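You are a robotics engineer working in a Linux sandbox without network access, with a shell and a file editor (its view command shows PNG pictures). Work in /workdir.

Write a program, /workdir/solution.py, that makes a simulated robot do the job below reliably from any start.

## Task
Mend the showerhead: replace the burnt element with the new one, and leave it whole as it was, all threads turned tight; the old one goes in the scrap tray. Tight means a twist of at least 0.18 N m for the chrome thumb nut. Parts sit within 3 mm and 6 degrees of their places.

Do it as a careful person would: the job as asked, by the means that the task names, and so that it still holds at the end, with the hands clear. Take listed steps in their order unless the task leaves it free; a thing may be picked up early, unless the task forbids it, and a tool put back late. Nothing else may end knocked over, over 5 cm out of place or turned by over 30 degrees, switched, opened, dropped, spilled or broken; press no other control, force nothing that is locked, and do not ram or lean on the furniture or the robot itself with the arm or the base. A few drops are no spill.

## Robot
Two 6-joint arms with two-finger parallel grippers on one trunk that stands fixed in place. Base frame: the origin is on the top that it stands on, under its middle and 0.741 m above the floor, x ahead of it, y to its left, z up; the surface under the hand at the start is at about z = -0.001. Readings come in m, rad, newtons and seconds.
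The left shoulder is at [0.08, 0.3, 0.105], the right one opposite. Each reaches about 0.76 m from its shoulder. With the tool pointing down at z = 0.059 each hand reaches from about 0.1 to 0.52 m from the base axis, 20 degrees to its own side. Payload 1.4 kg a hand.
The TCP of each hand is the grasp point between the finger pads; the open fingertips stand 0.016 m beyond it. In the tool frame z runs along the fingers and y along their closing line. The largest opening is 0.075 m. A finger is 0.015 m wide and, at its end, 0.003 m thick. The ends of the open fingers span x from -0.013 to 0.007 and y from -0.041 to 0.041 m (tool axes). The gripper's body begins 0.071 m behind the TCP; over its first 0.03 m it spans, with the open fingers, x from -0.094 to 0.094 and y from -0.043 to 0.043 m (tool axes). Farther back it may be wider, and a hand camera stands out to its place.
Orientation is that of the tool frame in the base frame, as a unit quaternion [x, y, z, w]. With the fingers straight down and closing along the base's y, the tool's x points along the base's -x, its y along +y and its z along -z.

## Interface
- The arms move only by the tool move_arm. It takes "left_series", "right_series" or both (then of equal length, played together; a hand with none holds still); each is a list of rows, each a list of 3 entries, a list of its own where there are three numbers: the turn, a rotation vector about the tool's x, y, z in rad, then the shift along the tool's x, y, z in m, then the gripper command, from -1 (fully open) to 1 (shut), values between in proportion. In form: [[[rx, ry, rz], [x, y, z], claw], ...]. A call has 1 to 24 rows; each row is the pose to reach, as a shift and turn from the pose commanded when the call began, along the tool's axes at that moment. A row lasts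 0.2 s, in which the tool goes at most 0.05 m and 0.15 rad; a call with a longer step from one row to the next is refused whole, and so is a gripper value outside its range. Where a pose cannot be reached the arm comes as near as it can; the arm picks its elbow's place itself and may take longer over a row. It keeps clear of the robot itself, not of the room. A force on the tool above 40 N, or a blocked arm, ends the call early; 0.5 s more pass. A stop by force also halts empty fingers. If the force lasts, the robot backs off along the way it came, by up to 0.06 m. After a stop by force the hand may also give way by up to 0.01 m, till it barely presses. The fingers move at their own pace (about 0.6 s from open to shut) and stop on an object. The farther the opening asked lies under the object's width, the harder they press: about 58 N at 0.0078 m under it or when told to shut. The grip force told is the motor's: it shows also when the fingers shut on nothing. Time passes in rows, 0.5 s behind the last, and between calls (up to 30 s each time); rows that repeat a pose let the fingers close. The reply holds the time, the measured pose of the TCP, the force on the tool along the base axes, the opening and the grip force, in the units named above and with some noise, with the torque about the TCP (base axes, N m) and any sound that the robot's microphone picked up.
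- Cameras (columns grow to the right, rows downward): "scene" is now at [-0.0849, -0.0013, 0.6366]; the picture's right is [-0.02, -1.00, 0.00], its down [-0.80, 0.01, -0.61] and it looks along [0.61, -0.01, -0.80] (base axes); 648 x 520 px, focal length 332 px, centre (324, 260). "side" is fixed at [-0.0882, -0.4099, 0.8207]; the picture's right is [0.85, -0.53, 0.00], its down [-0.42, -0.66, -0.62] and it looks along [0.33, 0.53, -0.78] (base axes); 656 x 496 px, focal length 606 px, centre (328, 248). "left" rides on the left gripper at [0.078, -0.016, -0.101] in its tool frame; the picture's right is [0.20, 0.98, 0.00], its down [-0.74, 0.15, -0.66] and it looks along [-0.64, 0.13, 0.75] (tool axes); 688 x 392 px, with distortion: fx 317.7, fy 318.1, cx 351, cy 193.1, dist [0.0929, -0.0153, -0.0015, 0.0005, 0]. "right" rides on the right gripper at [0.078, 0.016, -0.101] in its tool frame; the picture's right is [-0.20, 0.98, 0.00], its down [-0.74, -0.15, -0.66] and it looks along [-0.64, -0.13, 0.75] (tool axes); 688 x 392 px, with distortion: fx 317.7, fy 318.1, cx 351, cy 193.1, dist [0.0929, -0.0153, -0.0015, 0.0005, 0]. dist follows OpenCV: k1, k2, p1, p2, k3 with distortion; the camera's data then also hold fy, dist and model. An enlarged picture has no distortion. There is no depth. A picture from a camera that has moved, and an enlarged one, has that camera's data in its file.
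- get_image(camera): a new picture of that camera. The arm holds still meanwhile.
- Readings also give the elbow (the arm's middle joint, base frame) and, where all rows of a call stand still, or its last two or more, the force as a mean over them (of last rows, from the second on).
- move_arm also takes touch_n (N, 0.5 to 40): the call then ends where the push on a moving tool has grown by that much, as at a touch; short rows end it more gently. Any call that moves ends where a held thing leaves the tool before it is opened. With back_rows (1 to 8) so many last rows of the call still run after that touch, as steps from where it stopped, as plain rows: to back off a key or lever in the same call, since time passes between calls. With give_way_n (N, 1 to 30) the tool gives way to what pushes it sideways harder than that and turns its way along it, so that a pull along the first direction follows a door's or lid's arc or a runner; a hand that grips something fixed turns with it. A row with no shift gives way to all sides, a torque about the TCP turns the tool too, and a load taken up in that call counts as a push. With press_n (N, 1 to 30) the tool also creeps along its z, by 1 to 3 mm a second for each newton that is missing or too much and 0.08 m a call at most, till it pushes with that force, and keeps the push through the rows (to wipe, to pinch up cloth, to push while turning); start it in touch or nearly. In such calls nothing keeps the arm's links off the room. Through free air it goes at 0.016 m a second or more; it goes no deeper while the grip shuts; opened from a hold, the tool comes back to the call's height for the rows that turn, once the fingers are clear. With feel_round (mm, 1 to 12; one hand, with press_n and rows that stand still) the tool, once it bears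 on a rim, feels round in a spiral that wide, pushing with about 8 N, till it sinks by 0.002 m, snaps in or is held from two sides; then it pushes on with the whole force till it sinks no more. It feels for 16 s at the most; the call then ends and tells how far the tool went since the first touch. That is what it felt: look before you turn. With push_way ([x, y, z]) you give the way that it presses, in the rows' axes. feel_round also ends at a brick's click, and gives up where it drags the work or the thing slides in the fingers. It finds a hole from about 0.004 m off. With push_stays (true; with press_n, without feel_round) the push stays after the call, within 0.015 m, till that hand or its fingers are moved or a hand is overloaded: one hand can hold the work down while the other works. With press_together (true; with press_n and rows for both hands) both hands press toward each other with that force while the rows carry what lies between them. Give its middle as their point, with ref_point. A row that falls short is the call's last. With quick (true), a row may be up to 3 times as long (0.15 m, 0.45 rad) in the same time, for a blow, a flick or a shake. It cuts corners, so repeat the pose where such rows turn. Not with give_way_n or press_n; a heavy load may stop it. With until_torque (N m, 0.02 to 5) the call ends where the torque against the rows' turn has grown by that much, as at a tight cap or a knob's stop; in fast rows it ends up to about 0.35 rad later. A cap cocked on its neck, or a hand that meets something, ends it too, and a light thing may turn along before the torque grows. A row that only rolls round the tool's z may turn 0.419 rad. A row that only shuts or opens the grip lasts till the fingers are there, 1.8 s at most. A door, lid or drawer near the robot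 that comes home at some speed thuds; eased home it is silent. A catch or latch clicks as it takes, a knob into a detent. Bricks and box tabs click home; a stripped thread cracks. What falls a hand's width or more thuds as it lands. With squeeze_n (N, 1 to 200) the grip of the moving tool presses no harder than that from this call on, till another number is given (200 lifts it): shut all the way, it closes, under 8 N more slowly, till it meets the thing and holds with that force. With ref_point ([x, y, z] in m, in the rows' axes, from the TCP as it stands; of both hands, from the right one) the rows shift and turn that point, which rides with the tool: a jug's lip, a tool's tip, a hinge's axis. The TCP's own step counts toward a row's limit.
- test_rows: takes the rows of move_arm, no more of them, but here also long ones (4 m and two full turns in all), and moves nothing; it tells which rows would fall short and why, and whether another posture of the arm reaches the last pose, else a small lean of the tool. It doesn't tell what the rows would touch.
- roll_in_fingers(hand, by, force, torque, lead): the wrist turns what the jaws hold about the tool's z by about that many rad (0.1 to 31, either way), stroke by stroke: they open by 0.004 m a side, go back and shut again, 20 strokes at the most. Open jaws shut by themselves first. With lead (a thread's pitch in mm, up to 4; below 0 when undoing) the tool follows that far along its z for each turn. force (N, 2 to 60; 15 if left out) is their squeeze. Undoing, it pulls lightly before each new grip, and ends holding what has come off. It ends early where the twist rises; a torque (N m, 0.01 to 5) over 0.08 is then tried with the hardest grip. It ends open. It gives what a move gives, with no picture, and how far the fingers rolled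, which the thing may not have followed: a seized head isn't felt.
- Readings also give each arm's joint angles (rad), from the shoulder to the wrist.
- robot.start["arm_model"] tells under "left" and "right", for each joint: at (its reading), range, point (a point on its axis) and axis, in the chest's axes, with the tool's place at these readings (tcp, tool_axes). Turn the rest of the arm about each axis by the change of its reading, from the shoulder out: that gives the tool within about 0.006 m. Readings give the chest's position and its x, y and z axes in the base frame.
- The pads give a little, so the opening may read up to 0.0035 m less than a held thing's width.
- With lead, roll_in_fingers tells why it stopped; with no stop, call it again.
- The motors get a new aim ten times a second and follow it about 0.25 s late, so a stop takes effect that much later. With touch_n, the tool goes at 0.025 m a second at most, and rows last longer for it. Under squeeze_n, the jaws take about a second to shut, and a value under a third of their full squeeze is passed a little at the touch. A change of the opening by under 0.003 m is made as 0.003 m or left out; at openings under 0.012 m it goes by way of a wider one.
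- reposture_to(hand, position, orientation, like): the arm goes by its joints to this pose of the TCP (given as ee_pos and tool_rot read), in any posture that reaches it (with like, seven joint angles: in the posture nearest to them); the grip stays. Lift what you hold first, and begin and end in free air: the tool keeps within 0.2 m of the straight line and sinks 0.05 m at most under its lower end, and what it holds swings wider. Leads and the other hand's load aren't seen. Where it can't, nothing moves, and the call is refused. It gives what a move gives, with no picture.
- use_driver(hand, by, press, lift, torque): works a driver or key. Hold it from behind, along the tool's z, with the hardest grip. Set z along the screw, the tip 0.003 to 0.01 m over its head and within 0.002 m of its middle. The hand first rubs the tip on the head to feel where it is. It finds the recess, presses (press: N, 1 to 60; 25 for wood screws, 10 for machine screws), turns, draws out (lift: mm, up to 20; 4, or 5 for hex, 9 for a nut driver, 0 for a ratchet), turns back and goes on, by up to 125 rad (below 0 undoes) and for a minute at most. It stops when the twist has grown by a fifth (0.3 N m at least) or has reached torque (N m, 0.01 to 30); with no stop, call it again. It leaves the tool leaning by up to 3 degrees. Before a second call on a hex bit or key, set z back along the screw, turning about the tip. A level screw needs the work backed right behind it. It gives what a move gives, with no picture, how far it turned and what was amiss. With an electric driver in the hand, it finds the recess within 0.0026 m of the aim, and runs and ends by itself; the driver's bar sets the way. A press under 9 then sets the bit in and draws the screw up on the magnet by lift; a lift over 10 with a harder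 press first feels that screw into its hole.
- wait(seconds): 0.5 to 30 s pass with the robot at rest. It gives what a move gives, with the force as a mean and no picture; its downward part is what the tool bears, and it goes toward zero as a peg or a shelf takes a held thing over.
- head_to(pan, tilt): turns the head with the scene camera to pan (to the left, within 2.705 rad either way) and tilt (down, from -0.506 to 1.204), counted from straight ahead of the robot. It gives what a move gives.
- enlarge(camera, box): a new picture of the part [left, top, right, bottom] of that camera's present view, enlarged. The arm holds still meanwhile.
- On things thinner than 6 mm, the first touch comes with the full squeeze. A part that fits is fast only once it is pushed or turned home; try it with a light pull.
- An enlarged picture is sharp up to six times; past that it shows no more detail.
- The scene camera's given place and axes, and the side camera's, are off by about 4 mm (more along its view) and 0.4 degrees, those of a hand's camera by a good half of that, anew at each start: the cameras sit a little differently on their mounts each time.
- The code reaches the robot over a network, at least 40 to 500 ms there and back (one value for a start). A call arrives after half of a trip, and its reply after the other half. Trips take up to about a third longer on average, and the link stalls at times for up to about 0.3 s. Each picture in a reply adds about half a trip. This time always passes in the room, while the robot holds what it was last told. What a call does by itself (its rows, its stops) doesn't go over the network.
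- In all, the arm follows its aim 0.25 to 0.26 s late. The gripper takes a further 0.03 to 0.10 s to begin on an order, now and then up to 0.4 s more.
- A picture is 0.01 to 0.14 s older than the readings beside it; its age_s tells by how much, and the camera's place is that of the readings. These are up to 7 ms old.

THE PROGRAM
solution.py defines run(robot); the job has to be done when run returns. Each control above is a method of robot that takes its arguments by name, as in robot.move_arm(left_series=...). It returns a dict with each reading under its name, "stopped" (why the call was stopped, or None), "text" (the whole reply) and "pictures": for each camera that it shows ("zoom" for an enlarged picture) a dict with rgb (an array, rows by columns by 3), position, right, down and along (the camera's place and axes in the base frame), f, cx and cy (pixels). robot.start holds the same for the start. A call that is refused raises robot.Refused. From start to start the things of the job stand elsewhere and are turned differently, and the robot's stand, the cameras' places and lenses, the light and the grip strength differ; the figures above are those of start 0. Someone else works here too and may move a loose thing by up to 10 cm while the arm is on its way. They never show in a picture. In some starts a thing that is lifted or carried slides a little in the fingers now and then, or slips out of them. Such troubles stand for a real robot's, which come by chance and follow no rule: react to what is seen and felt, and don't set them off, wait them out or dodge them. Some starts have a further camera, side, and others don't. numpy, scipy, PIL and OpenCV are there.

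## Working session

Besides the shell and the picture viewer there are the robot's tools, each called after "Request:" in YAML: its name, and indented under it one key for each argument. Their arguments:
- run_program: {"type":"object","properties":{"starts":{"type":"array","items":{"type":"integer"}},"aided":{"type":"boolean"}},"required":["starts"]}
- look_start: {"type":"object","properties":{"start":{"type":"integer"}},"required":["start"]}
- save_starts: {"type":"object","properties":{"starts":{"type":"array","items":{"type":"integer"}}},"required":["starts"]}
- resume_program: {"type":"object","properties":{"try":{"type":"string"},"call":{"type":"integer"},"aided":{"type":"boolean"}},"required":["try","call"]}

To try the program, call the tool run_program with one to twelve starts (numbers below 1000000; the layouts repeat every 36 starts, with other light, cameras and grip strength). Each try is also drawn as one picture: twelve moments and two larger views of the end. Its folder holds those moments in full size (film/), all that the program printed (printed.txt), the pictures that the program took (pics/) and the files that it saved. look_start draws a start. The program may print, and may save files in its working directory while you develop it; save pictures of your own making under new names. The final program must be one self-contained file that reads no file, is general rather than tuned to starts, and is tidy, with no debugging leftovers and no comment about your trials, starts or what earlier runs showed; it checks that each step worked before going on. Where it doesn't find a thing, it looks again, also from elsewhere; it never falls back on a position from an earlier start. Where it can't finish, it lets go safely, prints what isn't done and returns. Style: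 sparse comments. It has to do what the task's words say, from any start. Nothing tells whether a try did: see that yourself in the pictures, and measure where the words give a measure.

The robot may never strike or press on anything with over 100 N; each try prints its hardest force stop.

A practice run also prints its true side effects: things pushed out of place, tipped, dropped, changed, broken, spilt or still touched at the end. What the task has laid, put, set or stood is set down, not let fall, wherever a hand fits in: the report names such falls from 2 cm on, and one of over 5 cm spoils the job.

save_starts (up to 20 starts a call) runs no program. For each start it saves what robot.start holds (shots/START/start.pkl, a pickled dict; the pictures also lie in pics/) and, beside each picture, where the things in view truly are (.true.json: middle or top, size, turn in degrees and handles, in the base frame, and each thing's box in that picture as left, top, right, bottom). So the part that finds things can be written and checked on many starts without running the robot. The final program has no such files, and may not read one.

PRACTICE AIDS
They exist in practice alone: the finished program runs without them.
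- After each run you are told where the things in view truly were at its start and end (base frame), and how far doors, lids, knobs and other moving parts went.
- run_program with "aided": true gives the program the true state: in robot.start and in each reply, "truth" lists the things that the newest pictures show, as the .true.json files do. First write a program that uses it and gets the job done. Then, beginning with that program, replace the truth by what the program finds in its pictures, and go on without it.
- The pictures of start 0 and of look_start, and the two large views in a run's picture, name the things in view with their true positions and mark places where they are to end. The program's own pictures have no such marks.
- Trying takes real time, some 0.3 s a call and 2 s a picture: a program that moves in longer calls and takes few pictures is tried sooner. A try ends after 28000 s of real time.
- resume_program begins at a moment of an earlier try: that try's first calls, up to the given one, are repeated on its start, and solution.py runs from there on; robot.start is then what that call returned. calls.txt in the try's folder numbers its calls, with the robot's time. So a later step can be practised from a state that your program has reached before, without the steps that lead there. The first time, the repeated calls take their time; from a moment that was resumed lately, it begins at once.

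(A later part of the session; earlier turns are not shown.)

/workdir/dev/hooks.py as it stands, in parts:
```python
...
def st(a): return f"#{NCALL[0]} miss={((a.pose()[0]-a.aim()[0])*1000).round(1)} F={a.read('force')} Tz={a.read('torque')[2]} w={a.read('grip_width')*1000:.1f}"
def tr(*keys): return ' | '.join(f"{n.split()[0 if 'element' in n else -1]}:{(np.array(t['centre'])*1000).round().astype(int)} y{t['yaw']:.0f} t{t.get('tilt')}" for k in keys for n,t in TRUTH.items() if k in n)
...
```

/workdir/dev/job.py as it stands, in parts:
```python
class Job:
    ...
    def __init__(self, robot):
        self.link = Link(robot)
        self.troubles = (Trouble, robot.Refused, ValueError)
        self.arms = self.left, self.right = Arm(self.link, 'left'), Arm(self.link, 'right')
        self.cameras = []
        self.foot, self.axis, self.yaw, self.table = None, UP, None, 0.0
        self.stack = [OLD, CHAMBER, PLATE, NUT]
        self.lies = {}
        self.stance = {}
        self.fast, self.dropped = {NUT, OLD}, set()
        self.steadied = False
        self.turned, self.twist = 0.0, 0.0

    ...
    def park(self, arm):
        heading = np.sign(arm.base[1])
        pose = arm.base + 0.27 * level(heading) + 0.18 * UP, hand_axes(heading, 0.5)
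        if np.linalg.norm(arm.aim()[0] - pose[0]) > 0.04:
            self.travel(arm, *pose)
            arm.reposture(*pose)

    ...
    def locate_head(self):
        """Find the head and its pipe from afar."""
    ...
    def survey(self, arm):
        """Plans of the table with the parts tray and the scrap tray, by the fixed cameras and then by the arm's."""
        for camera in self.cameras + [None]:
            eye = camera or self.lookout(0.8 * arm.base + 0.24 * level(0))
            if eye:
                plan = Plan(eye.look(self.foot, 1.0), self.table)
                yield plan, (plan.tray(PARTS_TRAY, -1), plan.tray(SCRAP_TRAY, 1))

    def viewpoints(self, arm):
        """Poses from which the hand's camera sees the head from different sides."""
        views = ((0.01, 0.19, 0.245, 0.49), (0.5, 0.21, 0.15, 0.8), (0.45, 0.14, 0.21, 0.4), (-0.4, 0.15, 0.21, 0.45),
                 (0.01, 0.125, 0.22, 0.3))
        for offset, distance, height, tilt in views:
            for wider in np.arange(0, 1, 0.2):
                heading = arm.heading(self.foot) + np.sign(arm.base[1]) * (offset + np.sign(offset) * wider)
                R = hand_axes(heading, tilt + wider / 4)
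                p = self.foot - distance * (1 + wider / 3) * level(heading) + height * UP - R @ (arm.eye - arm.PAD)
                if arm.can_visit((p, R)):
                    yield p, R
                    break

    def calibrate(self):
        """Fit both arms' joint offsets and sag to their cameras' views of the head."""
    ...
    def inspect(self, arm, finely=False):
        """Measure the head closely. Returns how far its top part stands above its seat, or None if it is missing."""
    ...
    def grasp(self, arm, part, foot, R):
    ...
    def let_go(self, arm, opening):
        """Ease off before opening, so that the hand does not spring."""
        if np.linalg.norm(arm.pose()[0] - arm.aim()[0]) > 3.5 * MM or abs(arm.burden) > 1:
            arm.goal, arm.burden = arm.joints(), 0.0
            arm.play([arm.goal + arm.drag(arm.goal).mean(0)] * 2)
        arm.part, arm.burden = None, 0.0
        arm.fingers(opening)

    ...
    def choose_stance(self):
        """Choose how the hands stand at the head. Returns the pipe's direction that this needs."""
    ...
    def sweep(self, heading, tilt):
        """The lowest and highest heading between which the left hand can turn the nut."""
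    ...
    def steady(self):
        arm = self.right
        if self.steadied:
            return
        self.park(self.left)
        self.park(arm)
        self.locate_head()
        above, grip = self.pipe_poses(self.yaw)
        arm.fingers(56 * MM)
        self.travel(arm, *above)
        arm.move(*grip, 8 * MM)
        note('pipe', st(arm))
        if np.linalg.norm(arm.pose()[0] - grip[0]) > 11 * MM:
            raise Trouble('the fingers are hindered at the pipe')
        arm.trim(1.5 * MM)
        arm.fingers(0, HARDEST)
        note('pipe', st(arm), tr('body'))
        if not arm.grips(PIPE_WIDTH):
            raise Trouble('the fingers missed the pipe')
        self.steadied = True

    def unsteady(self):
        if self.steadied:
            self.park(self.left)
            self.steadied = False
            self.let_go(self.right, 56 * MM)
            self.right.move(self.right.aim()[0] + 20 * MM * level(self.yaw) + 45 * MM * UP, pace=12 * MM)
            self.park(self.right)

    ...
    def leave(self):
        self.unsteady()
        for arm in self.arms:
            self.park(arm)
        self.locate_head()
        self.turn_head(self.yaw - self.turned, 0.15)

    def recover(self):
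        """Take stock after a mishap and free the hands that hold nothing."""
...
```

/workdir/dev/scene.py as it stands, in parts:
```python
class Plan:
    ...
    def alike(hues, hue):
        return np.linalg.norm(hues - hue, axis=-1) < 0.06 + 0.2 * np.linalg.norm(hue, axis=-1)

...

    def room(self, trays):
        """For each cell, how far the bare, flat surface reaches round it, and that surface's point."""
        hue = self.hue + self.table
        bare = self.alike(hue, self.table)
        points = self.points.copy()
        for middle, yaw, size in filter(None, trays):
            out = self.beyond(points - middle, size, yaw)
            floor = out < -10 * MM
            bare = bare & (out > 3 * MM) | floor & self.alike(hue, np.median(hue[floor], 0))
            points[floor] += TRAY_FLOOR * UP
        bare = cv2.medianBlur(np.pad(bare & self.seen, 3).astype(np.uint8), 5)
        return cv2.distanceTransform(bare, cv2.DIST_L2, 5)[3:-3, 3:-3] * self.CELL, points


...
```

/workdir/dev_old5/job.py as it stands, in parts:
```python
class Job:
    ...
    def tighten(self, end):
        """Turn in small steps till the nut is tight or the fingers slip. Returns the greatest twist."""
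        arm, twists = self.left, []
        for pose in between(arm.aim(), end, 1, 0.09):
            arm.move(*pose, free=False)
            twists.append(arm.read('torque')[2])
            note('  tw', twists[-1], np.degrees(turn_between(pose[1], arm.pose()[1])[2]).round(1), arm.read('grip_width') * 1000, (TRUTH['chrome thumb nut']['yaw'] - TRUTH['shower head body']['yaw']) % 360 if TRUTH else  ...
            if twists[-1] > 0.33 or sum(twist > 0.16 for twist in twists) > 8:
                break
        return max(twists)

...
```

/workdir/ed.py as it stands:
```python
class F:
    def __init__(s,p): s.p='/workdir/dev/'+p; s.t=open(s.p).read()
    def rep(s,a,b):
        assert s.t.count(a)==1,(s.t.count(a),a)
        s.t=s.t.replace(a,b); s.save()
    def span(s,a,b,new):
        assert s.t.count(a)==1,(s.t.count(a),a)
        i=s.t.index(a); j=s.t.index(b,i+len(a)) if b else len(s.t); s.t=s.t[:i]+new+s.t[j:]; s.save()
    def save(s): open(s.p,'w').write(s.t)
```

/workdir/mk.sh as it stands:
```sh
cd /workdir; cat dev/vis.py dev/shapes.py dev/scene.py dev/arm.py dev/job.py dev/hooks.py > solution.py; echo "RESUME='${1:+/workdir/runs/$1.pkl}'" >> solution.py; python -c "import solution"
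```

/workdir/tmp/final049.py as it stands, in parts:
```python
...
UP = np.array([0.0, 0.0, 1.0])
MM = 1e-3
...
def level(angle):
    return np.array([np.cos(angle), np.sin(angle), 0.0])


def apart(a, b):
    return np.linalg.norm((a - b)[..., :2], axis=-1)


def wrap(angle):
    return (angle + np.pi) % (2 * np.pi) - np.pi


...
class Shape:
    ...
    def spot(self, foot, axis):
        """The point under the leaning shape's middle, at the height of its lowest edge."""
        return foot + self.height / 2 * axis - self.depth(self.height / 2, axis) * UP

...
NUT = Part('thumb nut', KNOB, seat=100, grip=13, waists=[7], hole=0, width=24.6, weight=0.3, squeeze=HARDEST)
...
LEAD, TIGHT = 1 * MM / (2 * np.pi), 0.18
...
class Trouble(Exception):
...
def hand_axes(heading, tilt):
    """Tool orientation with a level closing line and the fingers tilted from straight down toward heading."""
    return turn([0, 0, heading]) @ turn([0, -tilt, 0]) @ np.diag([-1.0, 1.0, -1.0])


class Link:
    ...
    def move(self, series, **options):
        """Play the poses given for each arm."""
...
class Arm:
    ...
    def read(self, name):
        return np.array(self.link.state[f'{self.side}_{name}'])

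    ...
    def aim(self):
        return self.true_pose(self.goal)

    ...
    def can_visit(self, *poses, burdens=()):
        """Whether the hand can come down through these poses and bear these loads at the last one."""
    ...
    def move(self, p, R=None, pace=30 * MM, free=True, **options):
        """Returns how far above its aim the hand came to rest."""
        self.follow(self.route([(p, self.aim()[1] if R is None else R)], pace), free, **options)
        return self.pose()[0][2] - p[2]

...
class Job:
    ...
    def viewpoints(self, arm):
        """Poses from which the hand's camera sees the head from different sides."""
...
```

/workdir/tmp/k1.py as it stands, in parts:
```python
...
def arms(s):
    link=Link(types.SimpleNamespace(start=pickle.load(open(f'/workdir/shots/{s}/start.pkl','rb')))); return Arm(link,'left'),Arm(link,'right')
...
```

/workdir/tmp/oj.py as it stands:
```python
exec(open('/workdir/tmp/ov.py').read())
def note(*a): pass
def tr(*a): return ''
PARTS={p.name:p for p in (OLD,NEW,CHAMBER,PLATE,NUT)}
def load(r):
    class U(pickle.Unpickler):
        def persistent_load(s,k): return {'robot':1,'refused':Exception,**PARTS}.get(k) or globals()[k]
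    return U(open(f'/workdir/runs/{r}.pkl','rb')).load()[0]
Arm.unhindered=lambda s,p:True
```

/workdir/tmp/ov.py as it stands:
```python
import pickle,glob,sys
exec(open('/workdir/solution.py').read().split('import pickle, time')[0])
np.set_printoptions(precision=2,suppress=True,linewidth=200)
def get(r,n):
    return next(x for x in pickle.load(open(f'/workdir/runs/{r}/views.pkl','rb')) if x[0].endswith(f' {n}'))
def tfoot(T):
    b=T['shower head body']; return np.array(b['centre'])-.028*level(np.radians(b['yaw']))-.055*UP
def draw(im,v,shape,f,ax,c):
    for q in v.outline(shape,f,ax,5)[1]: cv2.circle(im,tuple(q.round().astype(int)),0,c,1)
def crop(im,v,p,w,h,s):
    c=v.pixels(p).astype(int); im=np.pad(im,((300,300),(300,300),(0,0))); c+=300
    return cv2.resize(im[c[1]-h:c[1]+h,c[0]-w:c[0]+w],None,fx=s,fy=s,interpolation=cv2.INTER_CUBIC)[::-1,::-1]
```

```bash
cd /workdir && cat dev/shapes.py | cut -c1-150; sed -n '/def choose_stance/,/def steady/p' dev/job.py | grep -n "note\|keep"; sed -n '/def leave/,/def recover/p;/def steps/,$p' dev/job.py; grep -h "stance" runs/043_start*/dbg.txt | cut -c1-120
```

```text
class Part:
    """Seat is the height of its foot in the head. Grip, waists (grips when it lies) and hole count from that foot.

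    Lengths are given in mm, weight and squeeze in N.
    """

    def __init__(self, name, outline, seat, grip, waists, hole, width, weight, squeeze):
        self.name, self.shape, self.weight, self.squeeze = name, Shape(outline), weight, squeeze
        self.seated = [(r, h + seat, crease) for r, h, crease in outline]
        self.seat, self.grip, self.hole, self.width, *self.waists = np.array([seat, grip, hole, width, *waists]) * MM
        self.opening = self.width + 18 * MM


HARDEST = 200
BODY = [(0, 0, 0), (37, 0, 0), (46, 5.6, 0), (53.1, 20, 0), (56, 40, 0), (56, 52, 0), (53.6, 52, 1), (52, 52, 1),
        (49.6, 52, 0), (49.6, 40, 0), (22.15, 40, 0), (22.15, 46.2, 1), (19.3, 46.2, 0), (19.3, 40, 0),
        (14.7, 40, 1), (13.2, 40, 1), (8.7, 40, 1), (7.2, 40, 1), (2.65, 40, 0), (2.65, 110, 0), (1.5, 111, 0),
        (0, 111, 0)]
ELEMENT = [(0, 0, 0), (18, 0, 0), (18.5, 0.5, 0), (18.5, 5.35, 0), (17.85, 6, 1), (12, 6, -1), (12, 26.4, -1),
           (13.5, 26.4, 0), (13.5, 35.35, 0), (12.85, 36, 1), (4.1, 36, 1), (0, 36, 0)]
CUP = [(24.2, 0, 1), (26.75, 0, 1), (26.75, 38.4, 0), (24.95, 42, 1), (3.45, 42, 1), (0, 42, 0), (0, 39, -1),
       (24.2, 39, -1)]
DOME = [(0, 0, 0), (49, 0, -1), (49, 6, 0), (56, 6, 0), (56, 10, 0), (54.1, 26, 0), (49.1, 37, 0), (44, 40, 0),
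        (17, 40, 1), (16.1, 52.3, 0), (14.9, 54, 1), (3.45, 54, 1), (0, 54, 0)]
KNOB = [(3, 0, 1), (12.7, 0, 1), (12.85, 13, 0), (9.95, 17, 1), (0, 17.5, -1), (0, 12, -1), (3, 12, -1)]
OLD = Part('burnt element', ELEMENT, seat=40, grip=34.5, waists=[29, 17], hole=0, width=25.5, weight=0.3, squeeze=30)
NEW = Part('new element', ELEMENT, seat=40, grip=34.5, waists=[29, 17], hole=0, width=25.5, weight=0.3, squeeze=30)
CHAMBER = Part('heating chamber', CUP, seat=40, grip=36, waists=[24], hole=39, width=53, weight=0.3, squeeze=25)
PLATE = Part('spray plate', DOME, seat=46, grip=53, waists=[53], hole=37, width=30.5, weight=0.9, squeeze=30)
NUT = Part('thumb nut', KNOB, seat=100, grip=13, waists=[7], hole=0, width=24.6, weight=0.3, squeeze=HARDEST)
PIPE = Shape([(0, 0, -1), (13.5, 0, -1), (13.5, 0.1, 0), (13.5, 29, 0), (10.5, 29, 1), (10.5, 42, 0), (0, 42, 0)])
POST = Shape([(0, 0, 0), (14, 0, 0), (14, 39, 0), (0, 39, 0)])
STUD = Shape([(0, 0, -1), (2.65, 0, 0), (2.65, 10, 0), (1.5, 11, 0), (0, 11, 0)])
PIPE_HEIGHT, PIPE_WIDTH, RIM, STUD_TIP = 25 * MM, 26 * MM, 52 * MM, 111 * MM
LEAD, TIGHT = 1 * MM / (2 * np.pi), 0.18
PARTS_TRAY, SCRAP_TRAY, TRAY_FLOOR = (0.26, 0.2), (0.18, 0.13), 4 * MM


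def head_shape(stack):
    if PLATE in stack:
        stud = [(2.65, 100, 0)] + BODY[-3:]
        return Shape(BODY[:5] + [(56, 52, 1)] + PLATE.seated[4:-1] + stud, *[NUT.seated] * (NUT in stack))
    return Shape(BODY, *[part.seated for part in stack[-1:]])
25:        note('stance', np.degrees([self.yaw, yaw, skew, *self.stance[self.left], *self.sweep(*self.stance[self.left]), *self.stance[self.right]]).round())
59:            note('turned', st(arm), tr('nut', 'body'))
    def leave(self):
        self.unsteady()
        for arm in self.arms:
            self.park(arm)
        self.locate_head()
        self.turn_head(self.yaw - self.turned, 0.15)

    def recover(self):
    def steps(self):
        return [('finding the showerhead', self.get_ready),
                ('finding the new element', self.find_new_element),
                ('turning the pipe to hand', self.present_pipe),
                *[(f'taking off the {part.name}', self.take_off, part) for part in (NUT, PLATE, CHAMBER)],
                ('scrapping the burnt element', self.scrap_element),
                *[(f'fitting the {part.name}', self.put_on, part) for part in (NEW, CHAMBER, PLATE, NUT)],
                ('leaving the showerhead as it stood', self.leave)]
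stance [-82. -85.   0.   5.  20. -81.  28.  54.  17.]
stance [-71. -85.   0.   5.  20. -81.  28.  61.  23.]
stance [-78. -89.   0.   1.  34. -85.  12.  46.  17.]
stance [-117.  -99.    0.   -9.   20.  -54.   14.   72.   17.]
stance [-176. -112.    0.  -22.   20. -108.    1.   49.   17.]
stance [-69. -85.   0.   5.  20. -81.  28.  69.  17.]
stance [-84. -84.   0.   6.  20. -80.  29.  48.  17.]
stance [-123.  -85.    9.   -3.   25.  -89.   20.   60.   17.]
stance [-105. -105.    0.  -15.   20. -101.    8.   55.   17.]
stance [-111. -111.    0.  -21.   25. -107.    2.   41.   17.]
stance [-101. -101.    0.  -11.   20.  -97.   12.   59.   17.]
stance [-38. -85.   0.   5.  20. -81.  28.  54.  17.]
```

```bash
cd /workdir && cat > tmp/t12.py <<'E'
exec(open('/workdir/tmp/oj.py').read())
J=load('043_start13/c1')
for a in J.arms: a.error[:]=0
xs=np.arange(.17,.4,.03); ys=np.arange(.28,-.29,-.04)
for y in ys:
    o=[]
    for x in xs:
        J.foot=np.r_[x,y,-.005]; o.append('/'.join(str(len(list(J.viewpoints(a)))) for a in J.arms))
    print(f'{y:5.2f}',*o)
E
python tmp/t12.py
```

```text
 0.28 0/2 0/2 0/1 3/1 4/1 4/1 5/1 5/1
 0.24 0/2 0/2 3/2 3/2 4/2 5/2 5/1 5/1
 0.20 0/5 0/5 3/5 4/3 4/2 5/2 5/2 5/2
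 0.16 1/4 3/4 3/5 4/5 5/5 5/5 5/2 5/2
 0.12 3/4 4/4 4/4 5/5 5/5 5/5 5/5 5/5
 0.08 4/4 4/4 5/4 5/5 5/5 5/5 5/5 5/5
 0.04 5/5 5/5 5/5 5/5 5/5 5/5 5/5 5/5
 0.00 5/5 5/5 5/5 5/5 5/5 5/5 5/5 5/5
-0.04 5/5 5/5 5/5 5/5 5/5 5/5 5/5 5/5
-0.08 4/4 4/4 4/5 5/5 5/5 5/5 5/5 5/5
-0.12 4/3 4/4 4/4 5/5 5/5 5/5 5/5 5/5
-0.16 4/1 4/3 5/3 5/4 5/5 5/5 2/5 2/5
-0.20 5/0 5/0 5/3 2/4 2/4 2/5 2/5 2/5
-0.24 2/0 2/0 2/2 2/3 2/4 2/5 1/5 1/5
-0.28 2/0 2/0 1/0 1/3 1/4 1/4 1/5 1/5
```

```bash
cd /workdir && cat > tmp/e.py <<'E'
from ed import F
f=F('job.py')
f.rep("""            for wider in np.arange(0, 1, 0.2):
""","""            for farther, wider in itertools.product((0, 0.3, 0.6), np.arange(0, 1.3, 0.2)):
""")
f.rep("""                R = hand_axes(heading, tilt + wider / 4)
                p = self.foot - distance * (1 + wider / 3) * level(heading) + height * UP - R @ (arm.eye - arm.PAD)
""","""                R = hand_axes(heading, tilt + wider / 4 + 0.4 * farther)
                eye = self.foot - distance * (1 + wider / 3 + farther) * level(heading) + height * UP
                p = eye - R @ (arm.eye - arm.PAD)
""")
E
PYTHONPATH=. python tmp/e.py && ./mk.sh && python tmp/t12.py; sed -n '/def choose_stance/,/def steady/p' dev/job.py
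```

```text
 0.28 0/5 0/5 0/5 3/5 4/5 4/4 5/2 5/2
 0.24 0/5 0/5 3/5 3/5 4/5 5/5 5/5 5/5
 0.20 0/5 0/5 3/5 4/5 4/5 5/5 5/5 5/5
 0.16 1/5 3/5 3/5 4/5 5/5 5/5 5/5 5/5
 0.12 3/5 4/5 4/5 5/5 5/5 5/5 5/5 5/5
 0.08 4/5 4/5 5/5 5/5 5/5 5/5 5/5 5/5
 0.04 5/5 5/5 5/5 5/5 5/5 5/5 5/5 5/5
 0.00 5/5 5/5 5/5 5/5 5/5 5/5 5/5 5/5
-0.04 5/5 5/5 5/5 5/5 5/5 5/5 5/5 5/5
-0.08 5/4 5/4 5/5 5/5 5/5 5/5 5/5 5/5
-0.12 5/3 5/4 5/4 5/5 5/5 5/5 5/5 5/5
-0.16 5/1 5/3 5/3 5/4 5/5 5/5 5/5 5/5
-0.20 5/0 5/0 5/3 5/4 5/4 5/5 5/5 5/5
-0.24 5/0 5/0 5/2 5/3 5/4 5/5 5/5 5/5
-0.28 5/0 5/0 5/0 5/3 5/4 4/4 2/5 2/5
    def choose_stance(self):
        """Choose how the hands stand at the head. Returns the pipe's direction that this needs."""
        def cost(option):
            yaw, tilt, skew, burden = option
            return abs(wrap(yaw - self.yaw)) + 3 * max(wrap(yaw + 1.45), 0) + 0.8 * tilt + skew + 0.1 * burden

        @functools.cache
        def holds(yaw, burden):
            return all(self.right.can_visit(*self.pipe_poses(yaw + off), burdens=[burden]) for off in (-0.07, 0.07))

        yaws = np.r_[np.arange(-2.6, -1.1, 0.08), np.clip(self.yaw, -2.6, -1.1)]
        options = itertools.product(yaws, (0.35, 0.44, 0.52, 0.6), (0, 0.15, 0.3, 0.45), (-22, -12))
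        for yaw, tilt, skew, burden in sorted(options, key=cost):
            heading = yaw + np.pi / 2 - skew
            poses = [(self.foot + height * UP, hand_axes(heading, tilt)) for height in (0.182, 0.07)]
            if (all(self.left.suits(*pose) for pose in poses) and holds(yaw, burden)
                    and np.ptp(self.sweep(heading, tilt)) > 1.1 and self.left.can_visit(*poses, burdens=(-28, 24))):
                self.stance[self.left] = heading, tilt
                break
        else:
            raise Trouble('the showerhead is out of reach')
        heading = self.right.heading(self.foot)
        tilts = [t for t in (0.3, 0.4, 0.5) if self.right.suits(self.foot + 0.165 * UP, hand_axes(heading, t))]
        self.stance[self.right] = heading, min(tilts, default=0.6)
        note('stance', np.degrees([self.yaw, yaw, skew, *self.stance[self.left], *self.sweep(*self.stance[self.left]), *self.stance[self.right]]).round())
        return yaw

    def sweep(self, heading, tilt):
        """The lowest and highest heading between which the left hand can turn the nut."""
        arm, ends = self.left, []
        nearer = self.foot + 0.11 * UP + 10 * MM * level(self.yaw)
        for offsets in (-np.arange(0.1, 1.55, 0.1), np.arange(0.1, 0.45, 0.1)):
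            end = heading
            for offset in offsets:
                if not all(arm.suits(self.foot + h * UP, hand_axes(heading + offset, tilt)) for h in (0.11, 0.135)):
                    break
                end = heading + offset
            while (self.steadied and abs(end - heading) > 0.25
                   and not arm.unhindered(arm.route([(nearer, hand_axes(h, tilt)) for h in (heading, end)]))):
                end -= 0.15 * np.sign(offset)
            ends.append(end)
        return ends

    def turn_head(self, yaw, tolerance):
        """Turn the closed head on the table by its nut."""
        arm = self.left
        for _ in range(6):
            before, change = self.yaw, wrap(yaw - self.yaw)
            if abs(change) < tolerance:
                return
            if self.inspect(arm) is None:
                raise Trouble('the thumb nut cannot be made out on the head')
            heading, tilt = self.stance[arm]
            low, high = self.sweep(heading, tilt)
            change = np.clip(change, low - high, high - low)
            start = (low + high - change) / 2
            self.grasp(arm, NUT, self.foot + NUT.seat * self.axis, hand_axes(start, tilt))
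            arm.move(arm.aim()[0], hand_axes(start + change, tilt), free=False)
            note('turned', st(arm), tr('nut', 'body'))
            self.let_go(arm, NUT.opening)
            self.park(arm)
            self.locate_head()
            self.turned += wrap(self.yaw - before)
        raise Trouble('the showerhead does not turn')

    def present_pipe(self):
        for arm in self.arms:
            self.park(arm)
        if self.stance:
            self.locate_head()
        self.turn_head(self.choose_stance(), 0.07)

    def steady(self):
```

```bash
cd /workdir && sed -n '/def tighten/,/def screw_down/p' dev/job.py; grep -h "tighten\|tight" runs/043_start13/dbg.txt | head -20 | cut -c1-220
```

```text
    def tighten(self, end):
        """Turn in small steps till the nut is tight or the fingers slip. Returns the greatest lasting twist."""
        arm, readings, twists = self.left, [0.0, 0.0], []
        for pose in between(arm.aim(), end, 1, 0.08):
            arm.move(*pose, free=False)
            readings.append(arm.read('torque')[2])
            twists.append(np.mean(readings[-3:]))
            note('  tw', readings[-1], np.degrees(turn_between(pose[1], arm.pose()[1])[2]).round(1), arm.read('grip_width') * 1000, (TRUTH['chrome thumb nut']['yaw'] - TRUTH['shower head body']['yaw']) % 360 if TRUTH else '')
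            if twists[-1] > 0.3 or sum(twist > 0.16 for twist in twists) > 8:
                break
        return max(twists)

    def screw_down(self):
```

```bash
cd /workdir && for d in runs/043_start* runs/034_start*; do echo "$d: $(grep -h '^  tw' $d/dbg.txt | awk '{printf "%s/%s/%.1f/%.0f  ", $2,$3,$4,$5}')"; done
```

```text
runs/043_start12: 0.1/1.2/24.4/85  0.19/1.7/24.4/81  0.1/1.4/24.4/81  0.2/2.0/24.4/80  0.3/2.3/24.4/78  0.37/2.8/24.4/75  
runs/043_start13: 0.21/2.6/24.5/92  0.35/3.2/24.5/89  
runs/043_start15: 0.09/2.2/24.8/55  0.16/3.0/24.8/50  0.41/3.6/24.8/47  
runs/043_start17: 0.06/2.5/24.6/342  0.08/2.6/24.4/341  0.34/3.2/24.4/338  
runs/043_start2: 0.08/0.9/24.5/92  0.14/1.5/24.5/88  0.25/2.1/24.5/86  0.26/2.3/24.5/84  0.31/2.6/24.5/82  0.47/3.0/24.5/80  
runs/043_start3: 0.11/2.6/24.5/8  0.25/3.2/24.2/6  0.3/3.5/24.5/4  0.37/3.8/24.5/1  
runs/043_start36: 0.2/4.1/24.5/82  0.25/4.4/24.5/79  0.27/5.1/24.5/76  0.32/4.8/24.2/75  0.27/4.9/24.5/75  0.19/4.5/24.5/75  0.43/5.5/24.5/75  
runs/043_start37: 0.17/2.0/24.6/354  0.24/2.7/24.6/350  0.38/3.0/24.4/350  
runs/043_start42: 0.17/3.6/24.4/89  0.31/4.1/24.6/86  0.19/4.2/24.6/85  0.21/3.9/24.4/85  0.3/4.3/24.6/85  0.33/5.0/24.6/82  0.35/5.0/24.8/82  
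runs/043_start43: 0.12/1.0/24.5/351  0.16/1.4/24.5/347  0.22/2.4/24.5/344  0.35/3.0/24.5/341  
runs/043_start45: 0.1/2.2/24.5/88  0.14/2.0/24.3/86  0.18/2.1/24.3/85  0.29/3.0/24.3/83  0.27/3.0/24.5/80  0.35/3.4/24.6/78  
runs/043_start8: 0.16/1.5/24.5/359  0.26/2.1/24.5/355  0.21/2.0/24.5/353  0.2/1.9/24.1/353  0.32/2.4/24.5/352  0.4/2.8/24.5/349  
runs/034_start1: 0.09/3.1/24.5/96  0.23/3.4/24.5/94  0.31/4.0/24.5/91  0.3/4.0/24.8/88  0.22/3.8/25.0/88  0.18/3.5/25.0/88  -0.01/2.9/24.8/88  0.13/3.5/24.5/88  0.37/4.0/24.5/88  
runs/034_start10: 0.09/1.4/24.5/100  0.24/1.8/24.5/97  0.24/2.6/24.5/93  0.41/3.3/24.5/89  
runs/034_start11: 0.28/3.0/24.5/358  0.25/3.4/24.5/355  0.45/4.0/24.5/351  
runs/034_start13: 
runs/034_start14: 0.17/3.8/24.1/97  0.22/4.1/24.5/95  0.29/4.5/24.5/93  0.42/5.0/24.5/89  
runs/034_start15: 0.19/2.2/24.8/56  0.21/2.8/24.8/52  0.21/2.5/24.8/52  0.21/2.5/24.8/52  0.14/3.1/24.4/52  0.42/3.9/24.4/51  
runs/034_start16: 0.22/4.2/24.5/76  0.18/4.3/24.5/74  0.24/4.2/24.5/74  0.24/4.5/24.5/73  0.32/4.3/24.5/70  0.45/4.9/24.7/68  
runs/034_start17: 
runs/034_start3: 
runs/034_start4: 0.22/4.2/24.4/51  0.33/4.6/24.4/48  0.28/4.8/24.4/47  0.4/5.2/24.4/44  
runs/034_start5: 0.22/2.0/24.4/351  0.17/2.5/24.4/348  0.29/2.8/24.4/346  0.16/2.4/24.4/346  0.28/2.6/24.4/346  0.25/2.9/24.4/345  0.33/3.5/24.8/343  0.33/2.9/24.8/343  0.24/2.6/24.8/343  0.1/1.9/24.4/343  0.18/2.2/24.4/343  
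runs/034_start6: 0.12/1.6/24.5/90  0.24/2.0/24.5/87  0.23/1.9/24.3/87  0.22/2.4/24.4/86  0.37/3.1/24.5/84  
```

```bash
cd /workdir && cat > tmp/e.py <<'E'
from ed import F
f=F('job.py')
f.rep("self.turned, self.twist = 0.0, 0.0","self.home, self.twist = None, 0.0")
f.rep("""        self.locate_head()
        self.calibrate()
""","""        self.locate_head()
        self.calibrate()
        self.home = self.foot, self.yaw
""")
f.rep("Returns the pipe's direction that this needs.","Returns the pipe's direction that this needs, or None.")
f.rep("""                self.stance[self.left] = heading, tilt
                break
        else:
            raise Trouble('the showerhead is out of reach')
""","""                self.stance[self.left] = heading, tilt
                break
        else:
            return None
""")
f.span("    def turn_head(self","    def steady(self):",'''    def stand_back(self):
        for arm in self.arms:
            self.park(arm)
        self.locate_head()

    def grasp_head(self, arm, R):
        if self.inspect(arm) is None:
            raise Trouble('the thumb nut cannot be made out on the head')
        self.grasp(arm, NUT, self.foot + NUT.seat * self.axis, R)

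    def turn_head(self, yaw, tolerance):
        """Turn the closed head on the table by its nut."""
        arm = self.left
        for _ in range(6):
            change = wrap(yaw - self.yaw)
            if abs(change) < tolerance:
                return
            heading, tilt = self.stance[arm]
            low, high = self.sweep(heading, tilt)
            change = np.clip(change, low - high, high - low)
            start = (low + high - change) / 2
            self.grasp_head(arm, hand_axes(start, tilt))
            arm.move(arm.aim()[0], hand_axes(start + change, tilt), free=False)
            note('turned', st(arm), tr('nut', 'body'))
            self.let_go(arm, NUT.opening)
            self.stand_back()
        raise Trouble('the showerhead does not turn')

    def carry_head(self, spot):
        """Lift the closed head a little by its nut and set it down at the spot."""
        grips = [at + (NUT.seat + NUT.grip) * UP for at in (self.foot, spot)]
        for tilt, offset, arm in itertools.product((0.25, 0.4, 0.55), (0, 0.5, -0.5, 1, -1), self.arms):
            heading = arm.heading(sum(grips) / 2) + offset
            R = hand_axes(heading, tilt)
            if all(arm.can_visit((grip + 30 * MM * UP, R), (grip, R)) for grip in grips):
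                break
        else:
            raise Trouble('the showerhead is out of reach')
        self.stance[arm] = heading, tilt
        note('carry', arm.side, tilt, offset, self.foot, spot)
        self.grasp_head(arm, R)
        arm.burden = HEAD_WEIGHT
        for grip in (arm.aim()[0], grips[1]):
            arm.move(grip + 12 * MM * UP, pace=6 * MM, free=False)
            note('  carried', st(arm), tr('nut', 'body'))
        arm.move(grips[1] - 3 * MM * UP, pace=2 * MM, free=False)
        note('  down', st(arm), tr('nut', 'body'))
        self.let_go(arm, NUT.opening)
        note('  let go', st(arm), tr('nut', 'body'))
        self.stand_back()
        if apart(self.foot, spot) > 15 * MM:
            raise Trouble('the showerhead did not come along')

    def handy_spot(self):
        """A bare place for the head and its pipe, nearer to the middle between the arms."""
        plan, trays = next(self.survey(self.left))
        room, points = plan.room(trays, vacated=apart(plan.points, self.foot) < 0.13)
        way = apart(points, self.foot)
        cost = abs(points - (self.left.base + self.right.base) / 2 - [0.2, 0.03, 0]) @ [3, 1, 0] + 0.3 * way
        cost[(room < 0.08) | (way > 0.13) | (points[..., 2] > self.table)] = np.inf
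        for yaw in (self.yaw, -np.pi / 2):
            cells = np.round(-0.1 * level(yaw)[:2] / plan.CELL).astype(int)
            cost[np.roll(room, cells, (0, 1)) < 20 * MM] += 0.1
        if cost.min() == np.inf:
            raise Trouble('there is no room to bring the showerhead within reach')
        return points.reshape(-1, 3)[cost.argmin()]

    def bring_within_reach(self):
        self.stand_back()
        if apart(self.foot, self.left.base) > 0.5 or self.choose_stance() is None:
            self.carry_head(self.handy_spot())
        if apart(self.foot, self.home[0]) > 30 * MM:
            self.calibrate()

    def present_pipe(self):
        self.stand_back()
        yaw = self.choose_stance()
        if yaw is None:
            raise Trouble('the showerhead is out of reach')
        self.turn_head(yaw, 0.07)

''')
f.rep("""        self.park(self.left)
        self.park(arm)
        self.locate_head()
        above, grip""","""        self.stand_back()
        above, grip""")
f.span("    def leave(self):","    def recover(self):",'''    def turn_back(self):
        self.unsteady()
        self.stand_back()
        self.turn_head(self.home[1], 0.17)

    def put_back(self):
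        self.stand_back()
        if apart(self.foot, self.home[0]) > 30 * MM:
            self.carry_head(self.home[0])

''')
f.rep("""                ('turning the pipe to hand', self.present_pipe),
""","""                ('bringing the showerhead within reach', self.bring_within_reach),
                ('turning the pipe to hand', self.present_pipe),
""")
f.rep("""                ('leaving the showerhead as it stood', self.leave)]""","""                ('turning the showerhead back', self.turn_back),
                ('putting the showerhead back', self.put_back)]""")
f.rep("""                    if self.stance:
                        foot = view""","""                    if self.home:
                        foot = view""")
f.rep("twists[-1] > 0.3 or","twists[-1] > 0.33 or")
f=F('scene.py')
f.rep("def room(self, trays):","def room(self, trays, vacated=False):")
f.rep("bare = self.alike(hue, self.table)\n","bare = self.alike(hue, self.table) | vacated\n")
E
PYTHONPATH=. python tmp/e.py && ./mk.sh && cat ed.py && grep -n "def steady" -B3 -A6 dev/job.py; grep -n "def recover" -B3 -A3 dev/job.py; cat sm.sh lg.sh
```

```text
class F:
    def __init__(s,p): s.p='/workdir/dev/'+p; s.t=open(s.p).read()
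    def rep(s,a,b):
        assert s.t.count(a)==1,(s.t.count(a),a)
        s.t=s.t.replace(a,b); s.save()
    def span(s,a,b,new):
        assert s.t.count(a)==1,(s.t.count(a),a)
        i=s.t.index(a); j=s.t.index(b,i+len(a)) if b else len(s.t); s.t=s.t[:i]+new+s.t[j:]; s.save()
    def save(s): open(s.p,'w').write(s.t)
628-            raise Trouble('the showerhead is out of reach')
629-        self.turn_head(yaw, 0.07)
630-
631:    def steady(self):
632-        arm = self.right
633-        if self.steadied:
634-            return
635-        self.stand_back()
636-        above, grip = self.pipe_poses(self.yaw)
637-        arm.fingers(56 * MM)
949-        if apart(self.foot, self.home[0]) > 30 * MM:
950-            self.carry_head(self.home[0])
951-
952:    def recover(self):
953-        """Take stock after a mishap and free the hands that hold nothing."""
954-        if self.right.burden < 0:
955-            self.right.burden = 0.0
for d in $(ls -dv runs/$1_*); do echo "## ${d#runs/} $(grep '^== [0-9]' $d/dbg.txt | awk '{printf "%s:%s ",$2,$(NF-1)}')"; ./lg.sh "${d#runs/}/../${d#runs/}" >/dev/null 2>&1; cat $d/dbg.txt | sed 's/  */ /g' | grep -E '^(== [DF]|TROUBLE|STOP|SHORT|MOVED|HEARD|stance|.*Error)' | grep -vE 'HEARD [0-9]* (pop|snap)$' | sed 's/) body:.*//; s/; the commanded pose is now the measured one//; s/\(DONE [0-9]*\).*/\1/' | cut -c1-${2:-130}; done
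cat runs/$1/dbg.txt | sed 's/  */ /g; s/\[ /[/g; s/ \]/]/g; s/\(\.[0-9][0-9][0-9]\)[0-9]*/\1/g'
```

```bash
cd /workdir && cat > tmp/e.py <<'E'
from ed import F
f=F('job.py')
f.rep("arm.move(grips[1] - 3 * MM * UP, pace=2 * MM, free=False)","arm.move(grips[1] - 6 * MM * UP, pace=2 * MM, free=False)")
f.rep("grips = [at + (NUT.seat + NUT.grip) * UP for at in (self.foot, spot)]","grips = [np.r_[at[:2], self.table + NUT.seat + NUT.grip] for at in (self.foot, spot)]")
f=F('shapes.py')
f.rep("LEAD, TIGHT = 1 * MM / (2 * np.pi), 0.18","LEAD, TIGHT, HEAD_WEIGHT = 1 * MM / (2 * np.pi), 0.18, 5.0")
E
PYTHONPATH=. python tmp/e.py && ./mk.sh
```

```text
(no output)
```

Request:
run_program:
  starts: [22,24]
  aided: true

```text
start 22: the program ran to its end; ended at 1981 s after 1007 calls; force stops 0; side effects: none; picture: runs/050_start22/film.png
truly, at the start (base frame, m): shower head body middle [0.221, -0.174, 0.046], turned -85.0 degrees; pale blue spray plate middle [0.219, -0.146, 0.063], turned -85.0 degrees; new element middle [0.248, 0.11, 0.012], turned 33.0 degrees; chrome thumb nut middle [0.219, -0.146, 0.099], turned -85.0 degrees; scrap tray inside top [0.358, -0.447, -0.006], turned -116.0 degrees; shower head leaflet middle [0.578, -0.198, 0.123], turned -90.0 degrees; scrap tray middle [0.358, -0.447, -0.003], turned -116.0 degrees; shower parts tray middle [0.265, 0.105, -0.003], turned -91.0 degrees
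truly, at the end (base frame, m): shower head body middle [0.22, -0.174, 0.046], turned -89.0 degrees; pale blue spray plate middle [0.219, -0.146, 0.063], turned -119.0 degrees; new element middle [0.219, -0.146, 0.049], turned 74.0 degrees; chrome thumb nut middle [0.219, -0.146, 0.099], turned -44.0 degrees; burnt element middle [0.356, -0.453, 0.012], turned -164.0 degrees; scrap tray inside top [0.358, -0.447, -0.006], turned -116.0 degrees; scrap tray middle [0.358, -0.447, -0.003], turned -116.0 degrees

start 24: the program ran to its end; ended at 1747 s after 997 calls; force stops 0; side effects: none; picture: runs/050_start24/film.png
truly, at the start (base frame, m): shower head body middle [0.31, -0.21, 0.047], turned -80.0 degrees; pale blue spray plate middle [0.305, -0.183, 0.064], turned -80.0 degrees; new element middle [0.209, 0.05, 0.013], turned 37.0 degrees; chrome thumb nut middle [0.305, -0.183, 0.1], turned -80.0 degrees; scrap tray inside top [0.263, -0.432, -0.005], turned -110.0 degrees; shower head leaflet middle [0.552, -0.21, 0.124], turned -88.0 degrees; scrap tray middle [0.263, -0.432, -0.002], turned -110.0 degrees; shower parts tray middle [0.188, 0.107, -0.002], turned -80.0 degrees
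truly, at the end (base frame, m): shower head body middle [0.304, -0.209, 0.047], turned -86.0 degrees; pale blue spray plate middle [0.303, -0.181, 0.064], turned -92.0 degrees; chrome thumb nut middle [0.302, -0.181, 0.1], turned -41.0 degrees; burnt element middle [0.264, -0.435, 0.013], turned -167.0 degrees; scrap tray inside top [0.263, -0.432, -0.005], turned -110.0 degrees; scrap tray middle [0.263, -0.432, -0.002], turned -110.0 degrees
```

```bash
cd /workdir; ./sm.sh 050 200; for s in 22 24; do ./lg.sh 050_start$s | grep -E "^carry|^ carried|^ down|^ let go|^turned" | cut -c1-200;  grep -h '^  tw' runs/050_start$s/dbg.txt | awk '{printf "%s/%s/%.1f/%.0f  ", $2,$3,$4,$5}'; echo; done
```

```text
## 050_start22 0:0 1:71 2:73 3:149 4:158 5:378 6:422 7:456 8:555 9:619 10:661 11:704 12:966 13:981 
MOVED 88 shower head body [0.22, -0.175, 0.058] [0.266, -0.106, 0.059] 1
stance [-84. -84. 0. 6. 34. -79. 18. 48. 17.]
STOP 929 stopped in row 6 (left hand): the torque grew by the amount asked [0.2548, -0.0852, 0.1218] [0.272, -0.1678, 0.0221]
MOVED 997 shower head body [0.268, -0.102, 0.059] [0.221, -0.174, 0.058] 0
MOVED 997 new element [0.267, -0.074, 0.061] [0.22, -0.146, 0.061] 0
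== DONE 1007
## 050_start24 0:0 1:73 2:75 3:153 4:181 5:387 6:428 7:460 8:557 9:618 10:658 11:706 12:953 13:968 
MOVED 90 shower head body [0.307, -0.211, 0.058] [0.257, -0.094, 0.058] 0
stance [-80. -85. 0. 5. 34. -81. 17. 50. 17.]
STOP 925 stopped in row 5 (left hand): the torque grew by the amount asked [0.2584, -0.059, 0.1123] [0.2653, -0.1551, 0.0228]
MOVED 984 shower head body [0.261, -0.091, 0.059] [0.306, -0.209, 0.058] 0
MOVED 984 new element [0.26, -0.063, 0.062] [0.304, -0.181, 0.061] 0
== DONE 997
carry right 0.25 0 [0.218 -0.143 -0.009] [0.261 -0.073 -0.009]
 carried #86 miss=[-1.3 -0.4 -1.7] F=[-0.2 -0.7 -6.1] Tz=0.05 w=24.8 nut:[217 -147 111] y-84 t0 | body:[220 -175 58] y-85 t0
 carried #88 miss=[-0.3 -0.7 0.9] F=[-0.9 -1. -6.1] Tz=0.02 w=24.8 nut:[263 -77 113] y-84 t1 | body:[266 -106 59] y-85 t1
 down #89 miss=[0.3 0.2 6.3] F=[0.3 0.5 -4.] Tz=0.02 w=24.8 nut:[263 -76 100] y-84 t1 | body:[267 -105 47] y-84 t1
 let go #91 miss=[0.2 -0.5 -0.1] F=[-1.7 -0.9 -1.4] Tz=0.0 w=42.8 nut:[265 -77 99] y-84 t0 | body:[268 -105 46] y-84 t0
 down 12 0.2 nut:[359 406 16] y-28 t2
 down 8 1.1 nut:[359 406 12] y-28 t2
 down 4 1.0 nut:[360 406 8] y-28 t2
 down 0 1.1 nut:[359 406 4] y-28 t2
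 down -4 0.9 nut:[360 406 0] y-28 t2
 down -8 4.4 nut:[360 406 0] y-28 t2
 down -12 8.0 nut:[365 408 0] y-28 t2
 down 12 1.1 plate:[372 292 33] y-116 t1
 down 8 0.3 plate:[372 292 28] y-116 t0
 down 4 0.6 plate:[372 293 24] y-115 t0
 down 0 1.3 plate:[372 293 21] y-115 t1
 down -4 1.8 plate:[372 293 18] y-115 t1
 down -8 5.6 plate:[374 293 17] y-115 t0
 down 12 2.3 chamber:[333 76 31] y-131 t0
 down 8 1.5 chamber:[334 76 26] y-131 t1
 down 4 1.0 chamber:[334 76 22] y-131 t0
 down 0 0.7 chamber:[334 76 17] y-131 t0
 down -4 2.7 chamber:[334 75 16] y-131 t0
 down -8 6.3 chamber:[334 75 15] y-131 t0
 down 12 -0.2 burnt:[356 -454 27] y-164 t2
 down 8 0.5 burnt:[356 -453 23] y-164 t2
 down 4 0.7 burnt:[356 -454 20] y-164 t2
 down 0 -1.4 burnt:[355 -453 13] y-164 t2
 down -4 2.2 burnt:[356 -454 13] y-164 t2
 down -8 6.0 burnt:[356 -454 13] y-164 t2
carry right 0.25 0 [0.264 -0.071 -0.008] [0.218 -0.143 -0.009]
 carried #995 miss=[-0.1 0.3 0.7] F=[0.3 -0.1 -5.5] Tz=0.01 w=25.0 nut:[267 -74 112] y-44 t0 | body:[268 -102 59] y-88 t0
 carried #997 miss=[-0.4 -0.5 0.4] F=[-0.4 0.5 -4.6] Tz=-0.03 w=25.0 nut:[220 -146 112] y-44 t0 | body:[221 -174 58] y-89 t0
 down #998 miss=[-1.1 -0.2 5.8] F=[1.1 -0.5 1.8] Tz=0.01 w=25.0 nut:[219 -146 99] y-44 t0 | body:[220 -174 46] y-89 t0
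 let go #1000 miss=[0.1 -0.4 -0.1] F=[0.3 0.1 0.7] Tz=0.0 w=42.8 nut:[219 -146 99] y-44 t0 | body:[220 -174 46] y-89 t0
0.15/2.9/24.8/52  0.25/4.0/24.8/49  0.23/4.0/24.8/45  0.29/3.7/25.0/44  0.11/3.5/24.8/44  0.09/3.3/24.6/44  0.14/3.3/24.4/44  0.27/4.4/24.4/44  0.33/4.4/24.4/45  0.15/3.7/24.4/45  0.13/3.4/24.4/45  0.24/3.9/24.4/44  
carry right 0.25 0 [0.311 -0.181 -0.008] [0.261 -0.064 -0.008]
 carried #88 miss=[-1.8 0.3 -1.2] F=[0.5 -0.5 -5.9] Tz=-0.01 w=24.5 nut:[303 -183 111] y-80 t0 | body:[307 -211 58] y-80 t0
 carried #91 miss=[-2.3 -0.8 0.5] F=[-0.1 0.7 -4.9] Tz=-0.01 w=24.2 nut:[253 -66 112] y-81 t0 | body:[258 -94 58] y-80 t0
 down #92 miss=[-0.6 0.8 7.] F=[1.1 0.7 0.5] Tz=0.03 w=24.2 nut:[254 -64 101] y-81 t0 | body:[259 -92 47] y-80 t0
 let go #94 miss=[-0.3 0.1 -0.1] F=[1.1 -0.6 0.7] Tz=0.01 w=42.2 nut:[254 -65 100] y-81 t0 | body:[259 -92 47] y-80 t0
turned #172 miss=[1. -1.2 1.2] F=[-0.2 1.3 0.] Tz=0.05 w=24.8 nut:[255 -65 100] y-85 t0 | body:[258 -93 47] y-85 t0
 down 12 0.8 nut:[370 183 13] y-68 t1
 down 8 0.7 nut:[369 183 9] y-68 t1
 down 4 1.2 nut:[370 183 6] y-68 t1
 down 0 1.0 nut:[370 183 1] y-68 t1
 down -4 4.2 nut:[371 182 1] y-68 t1
 down -8 7.9 nut:[373 181 1] y-68 t1
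 down 12 1.1 plate:[357 297 34] y-112 t0
 down 8 1.8 plate:[357 297 31] y-112 t0
 down 4 -0.0 plate:[355 297 25] y-112 t0
 down 0 2.2 plate:[357 297 23] y-112 t0
 down -4 1.5 plate:[357 297 19] y-112 t0
 down -8 5.3 plate:[360 297 19] y-112 t0
 down 12 1.9 chamber:[242 140 31] y-131 t1
 down 8 1.3 chamber:[242 141 26] y-131 t1
 down 4 1.9 chamber:[242 140 23] y-131 t1
 down 0 1.3 chamber:[242 140 18] y-131 t1
 down -4 3.7 chamber:[242 140 17] y-131 t1
 down -8 7.7 chamber:[243 140 17] y-131 t1
 down 12 0.1 burnt:[264 -435 27] y-167 t2
 down 8 0.6 burnt:[264 -435 24] y-167 t1
 down 4 -0.1 burnt:[264 -435 19] y-167 t1
 down 0 1.3 burnt:[264 -435 17] y-167 t1
 down -4 2.2 burnt:[264 -435 14] y-167 t1
 down -8 5.8 burnt:[264 -435 14] y-167 t1
carry right 0.25 0 [0.265 -0.061 -0.008] [0.311 -0.181 -0.008]
 carried #982 miss=[-0.6 -1. 1.7] F=[0.2 -0.4 -5.6] Tz=-0.01 w=24.5 nut:[259 -63 113] y-42 t0 | body:[261 -91 59] y-86 t0
 carried #985 miss=[-0.6 1.3 -0.3] F=[1.1 0.7 -5.3] Tz=-0.03 w=24.5 nut:[304 -181 111] y-41 t1 | body:[305 -208 58] y-86 t1
 down #986 miss=[-1.2 1.3 6.6] F=[0.3 1.6 0.9] Tz=0.0 w=24.5 nut:[303 -181 101] y-41 t0 | body:[304 -209 47] y-86 t0
 let go #988 miss=[-0.2 -0. -0.] F=[-0.7 -0.1 -0.3] Tz=-0.02 w=42.5 nut:[302 -181 100] y-41 t0 | body:[304 -209 47] y-86 t0
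0.23/2.4/24.8/51  0.26/3.2/24.8/48  0.46/3.2/24.8/44  0.14/3.0/24.8/44  0.28/3.0/24.8/44  0.09/2.6/24.5/44  0.09/2.8/24.5/44  0.37/3.8/24.5/44  0.44/4.1/24.5/43  0.31/3.7/24.5/43  
```

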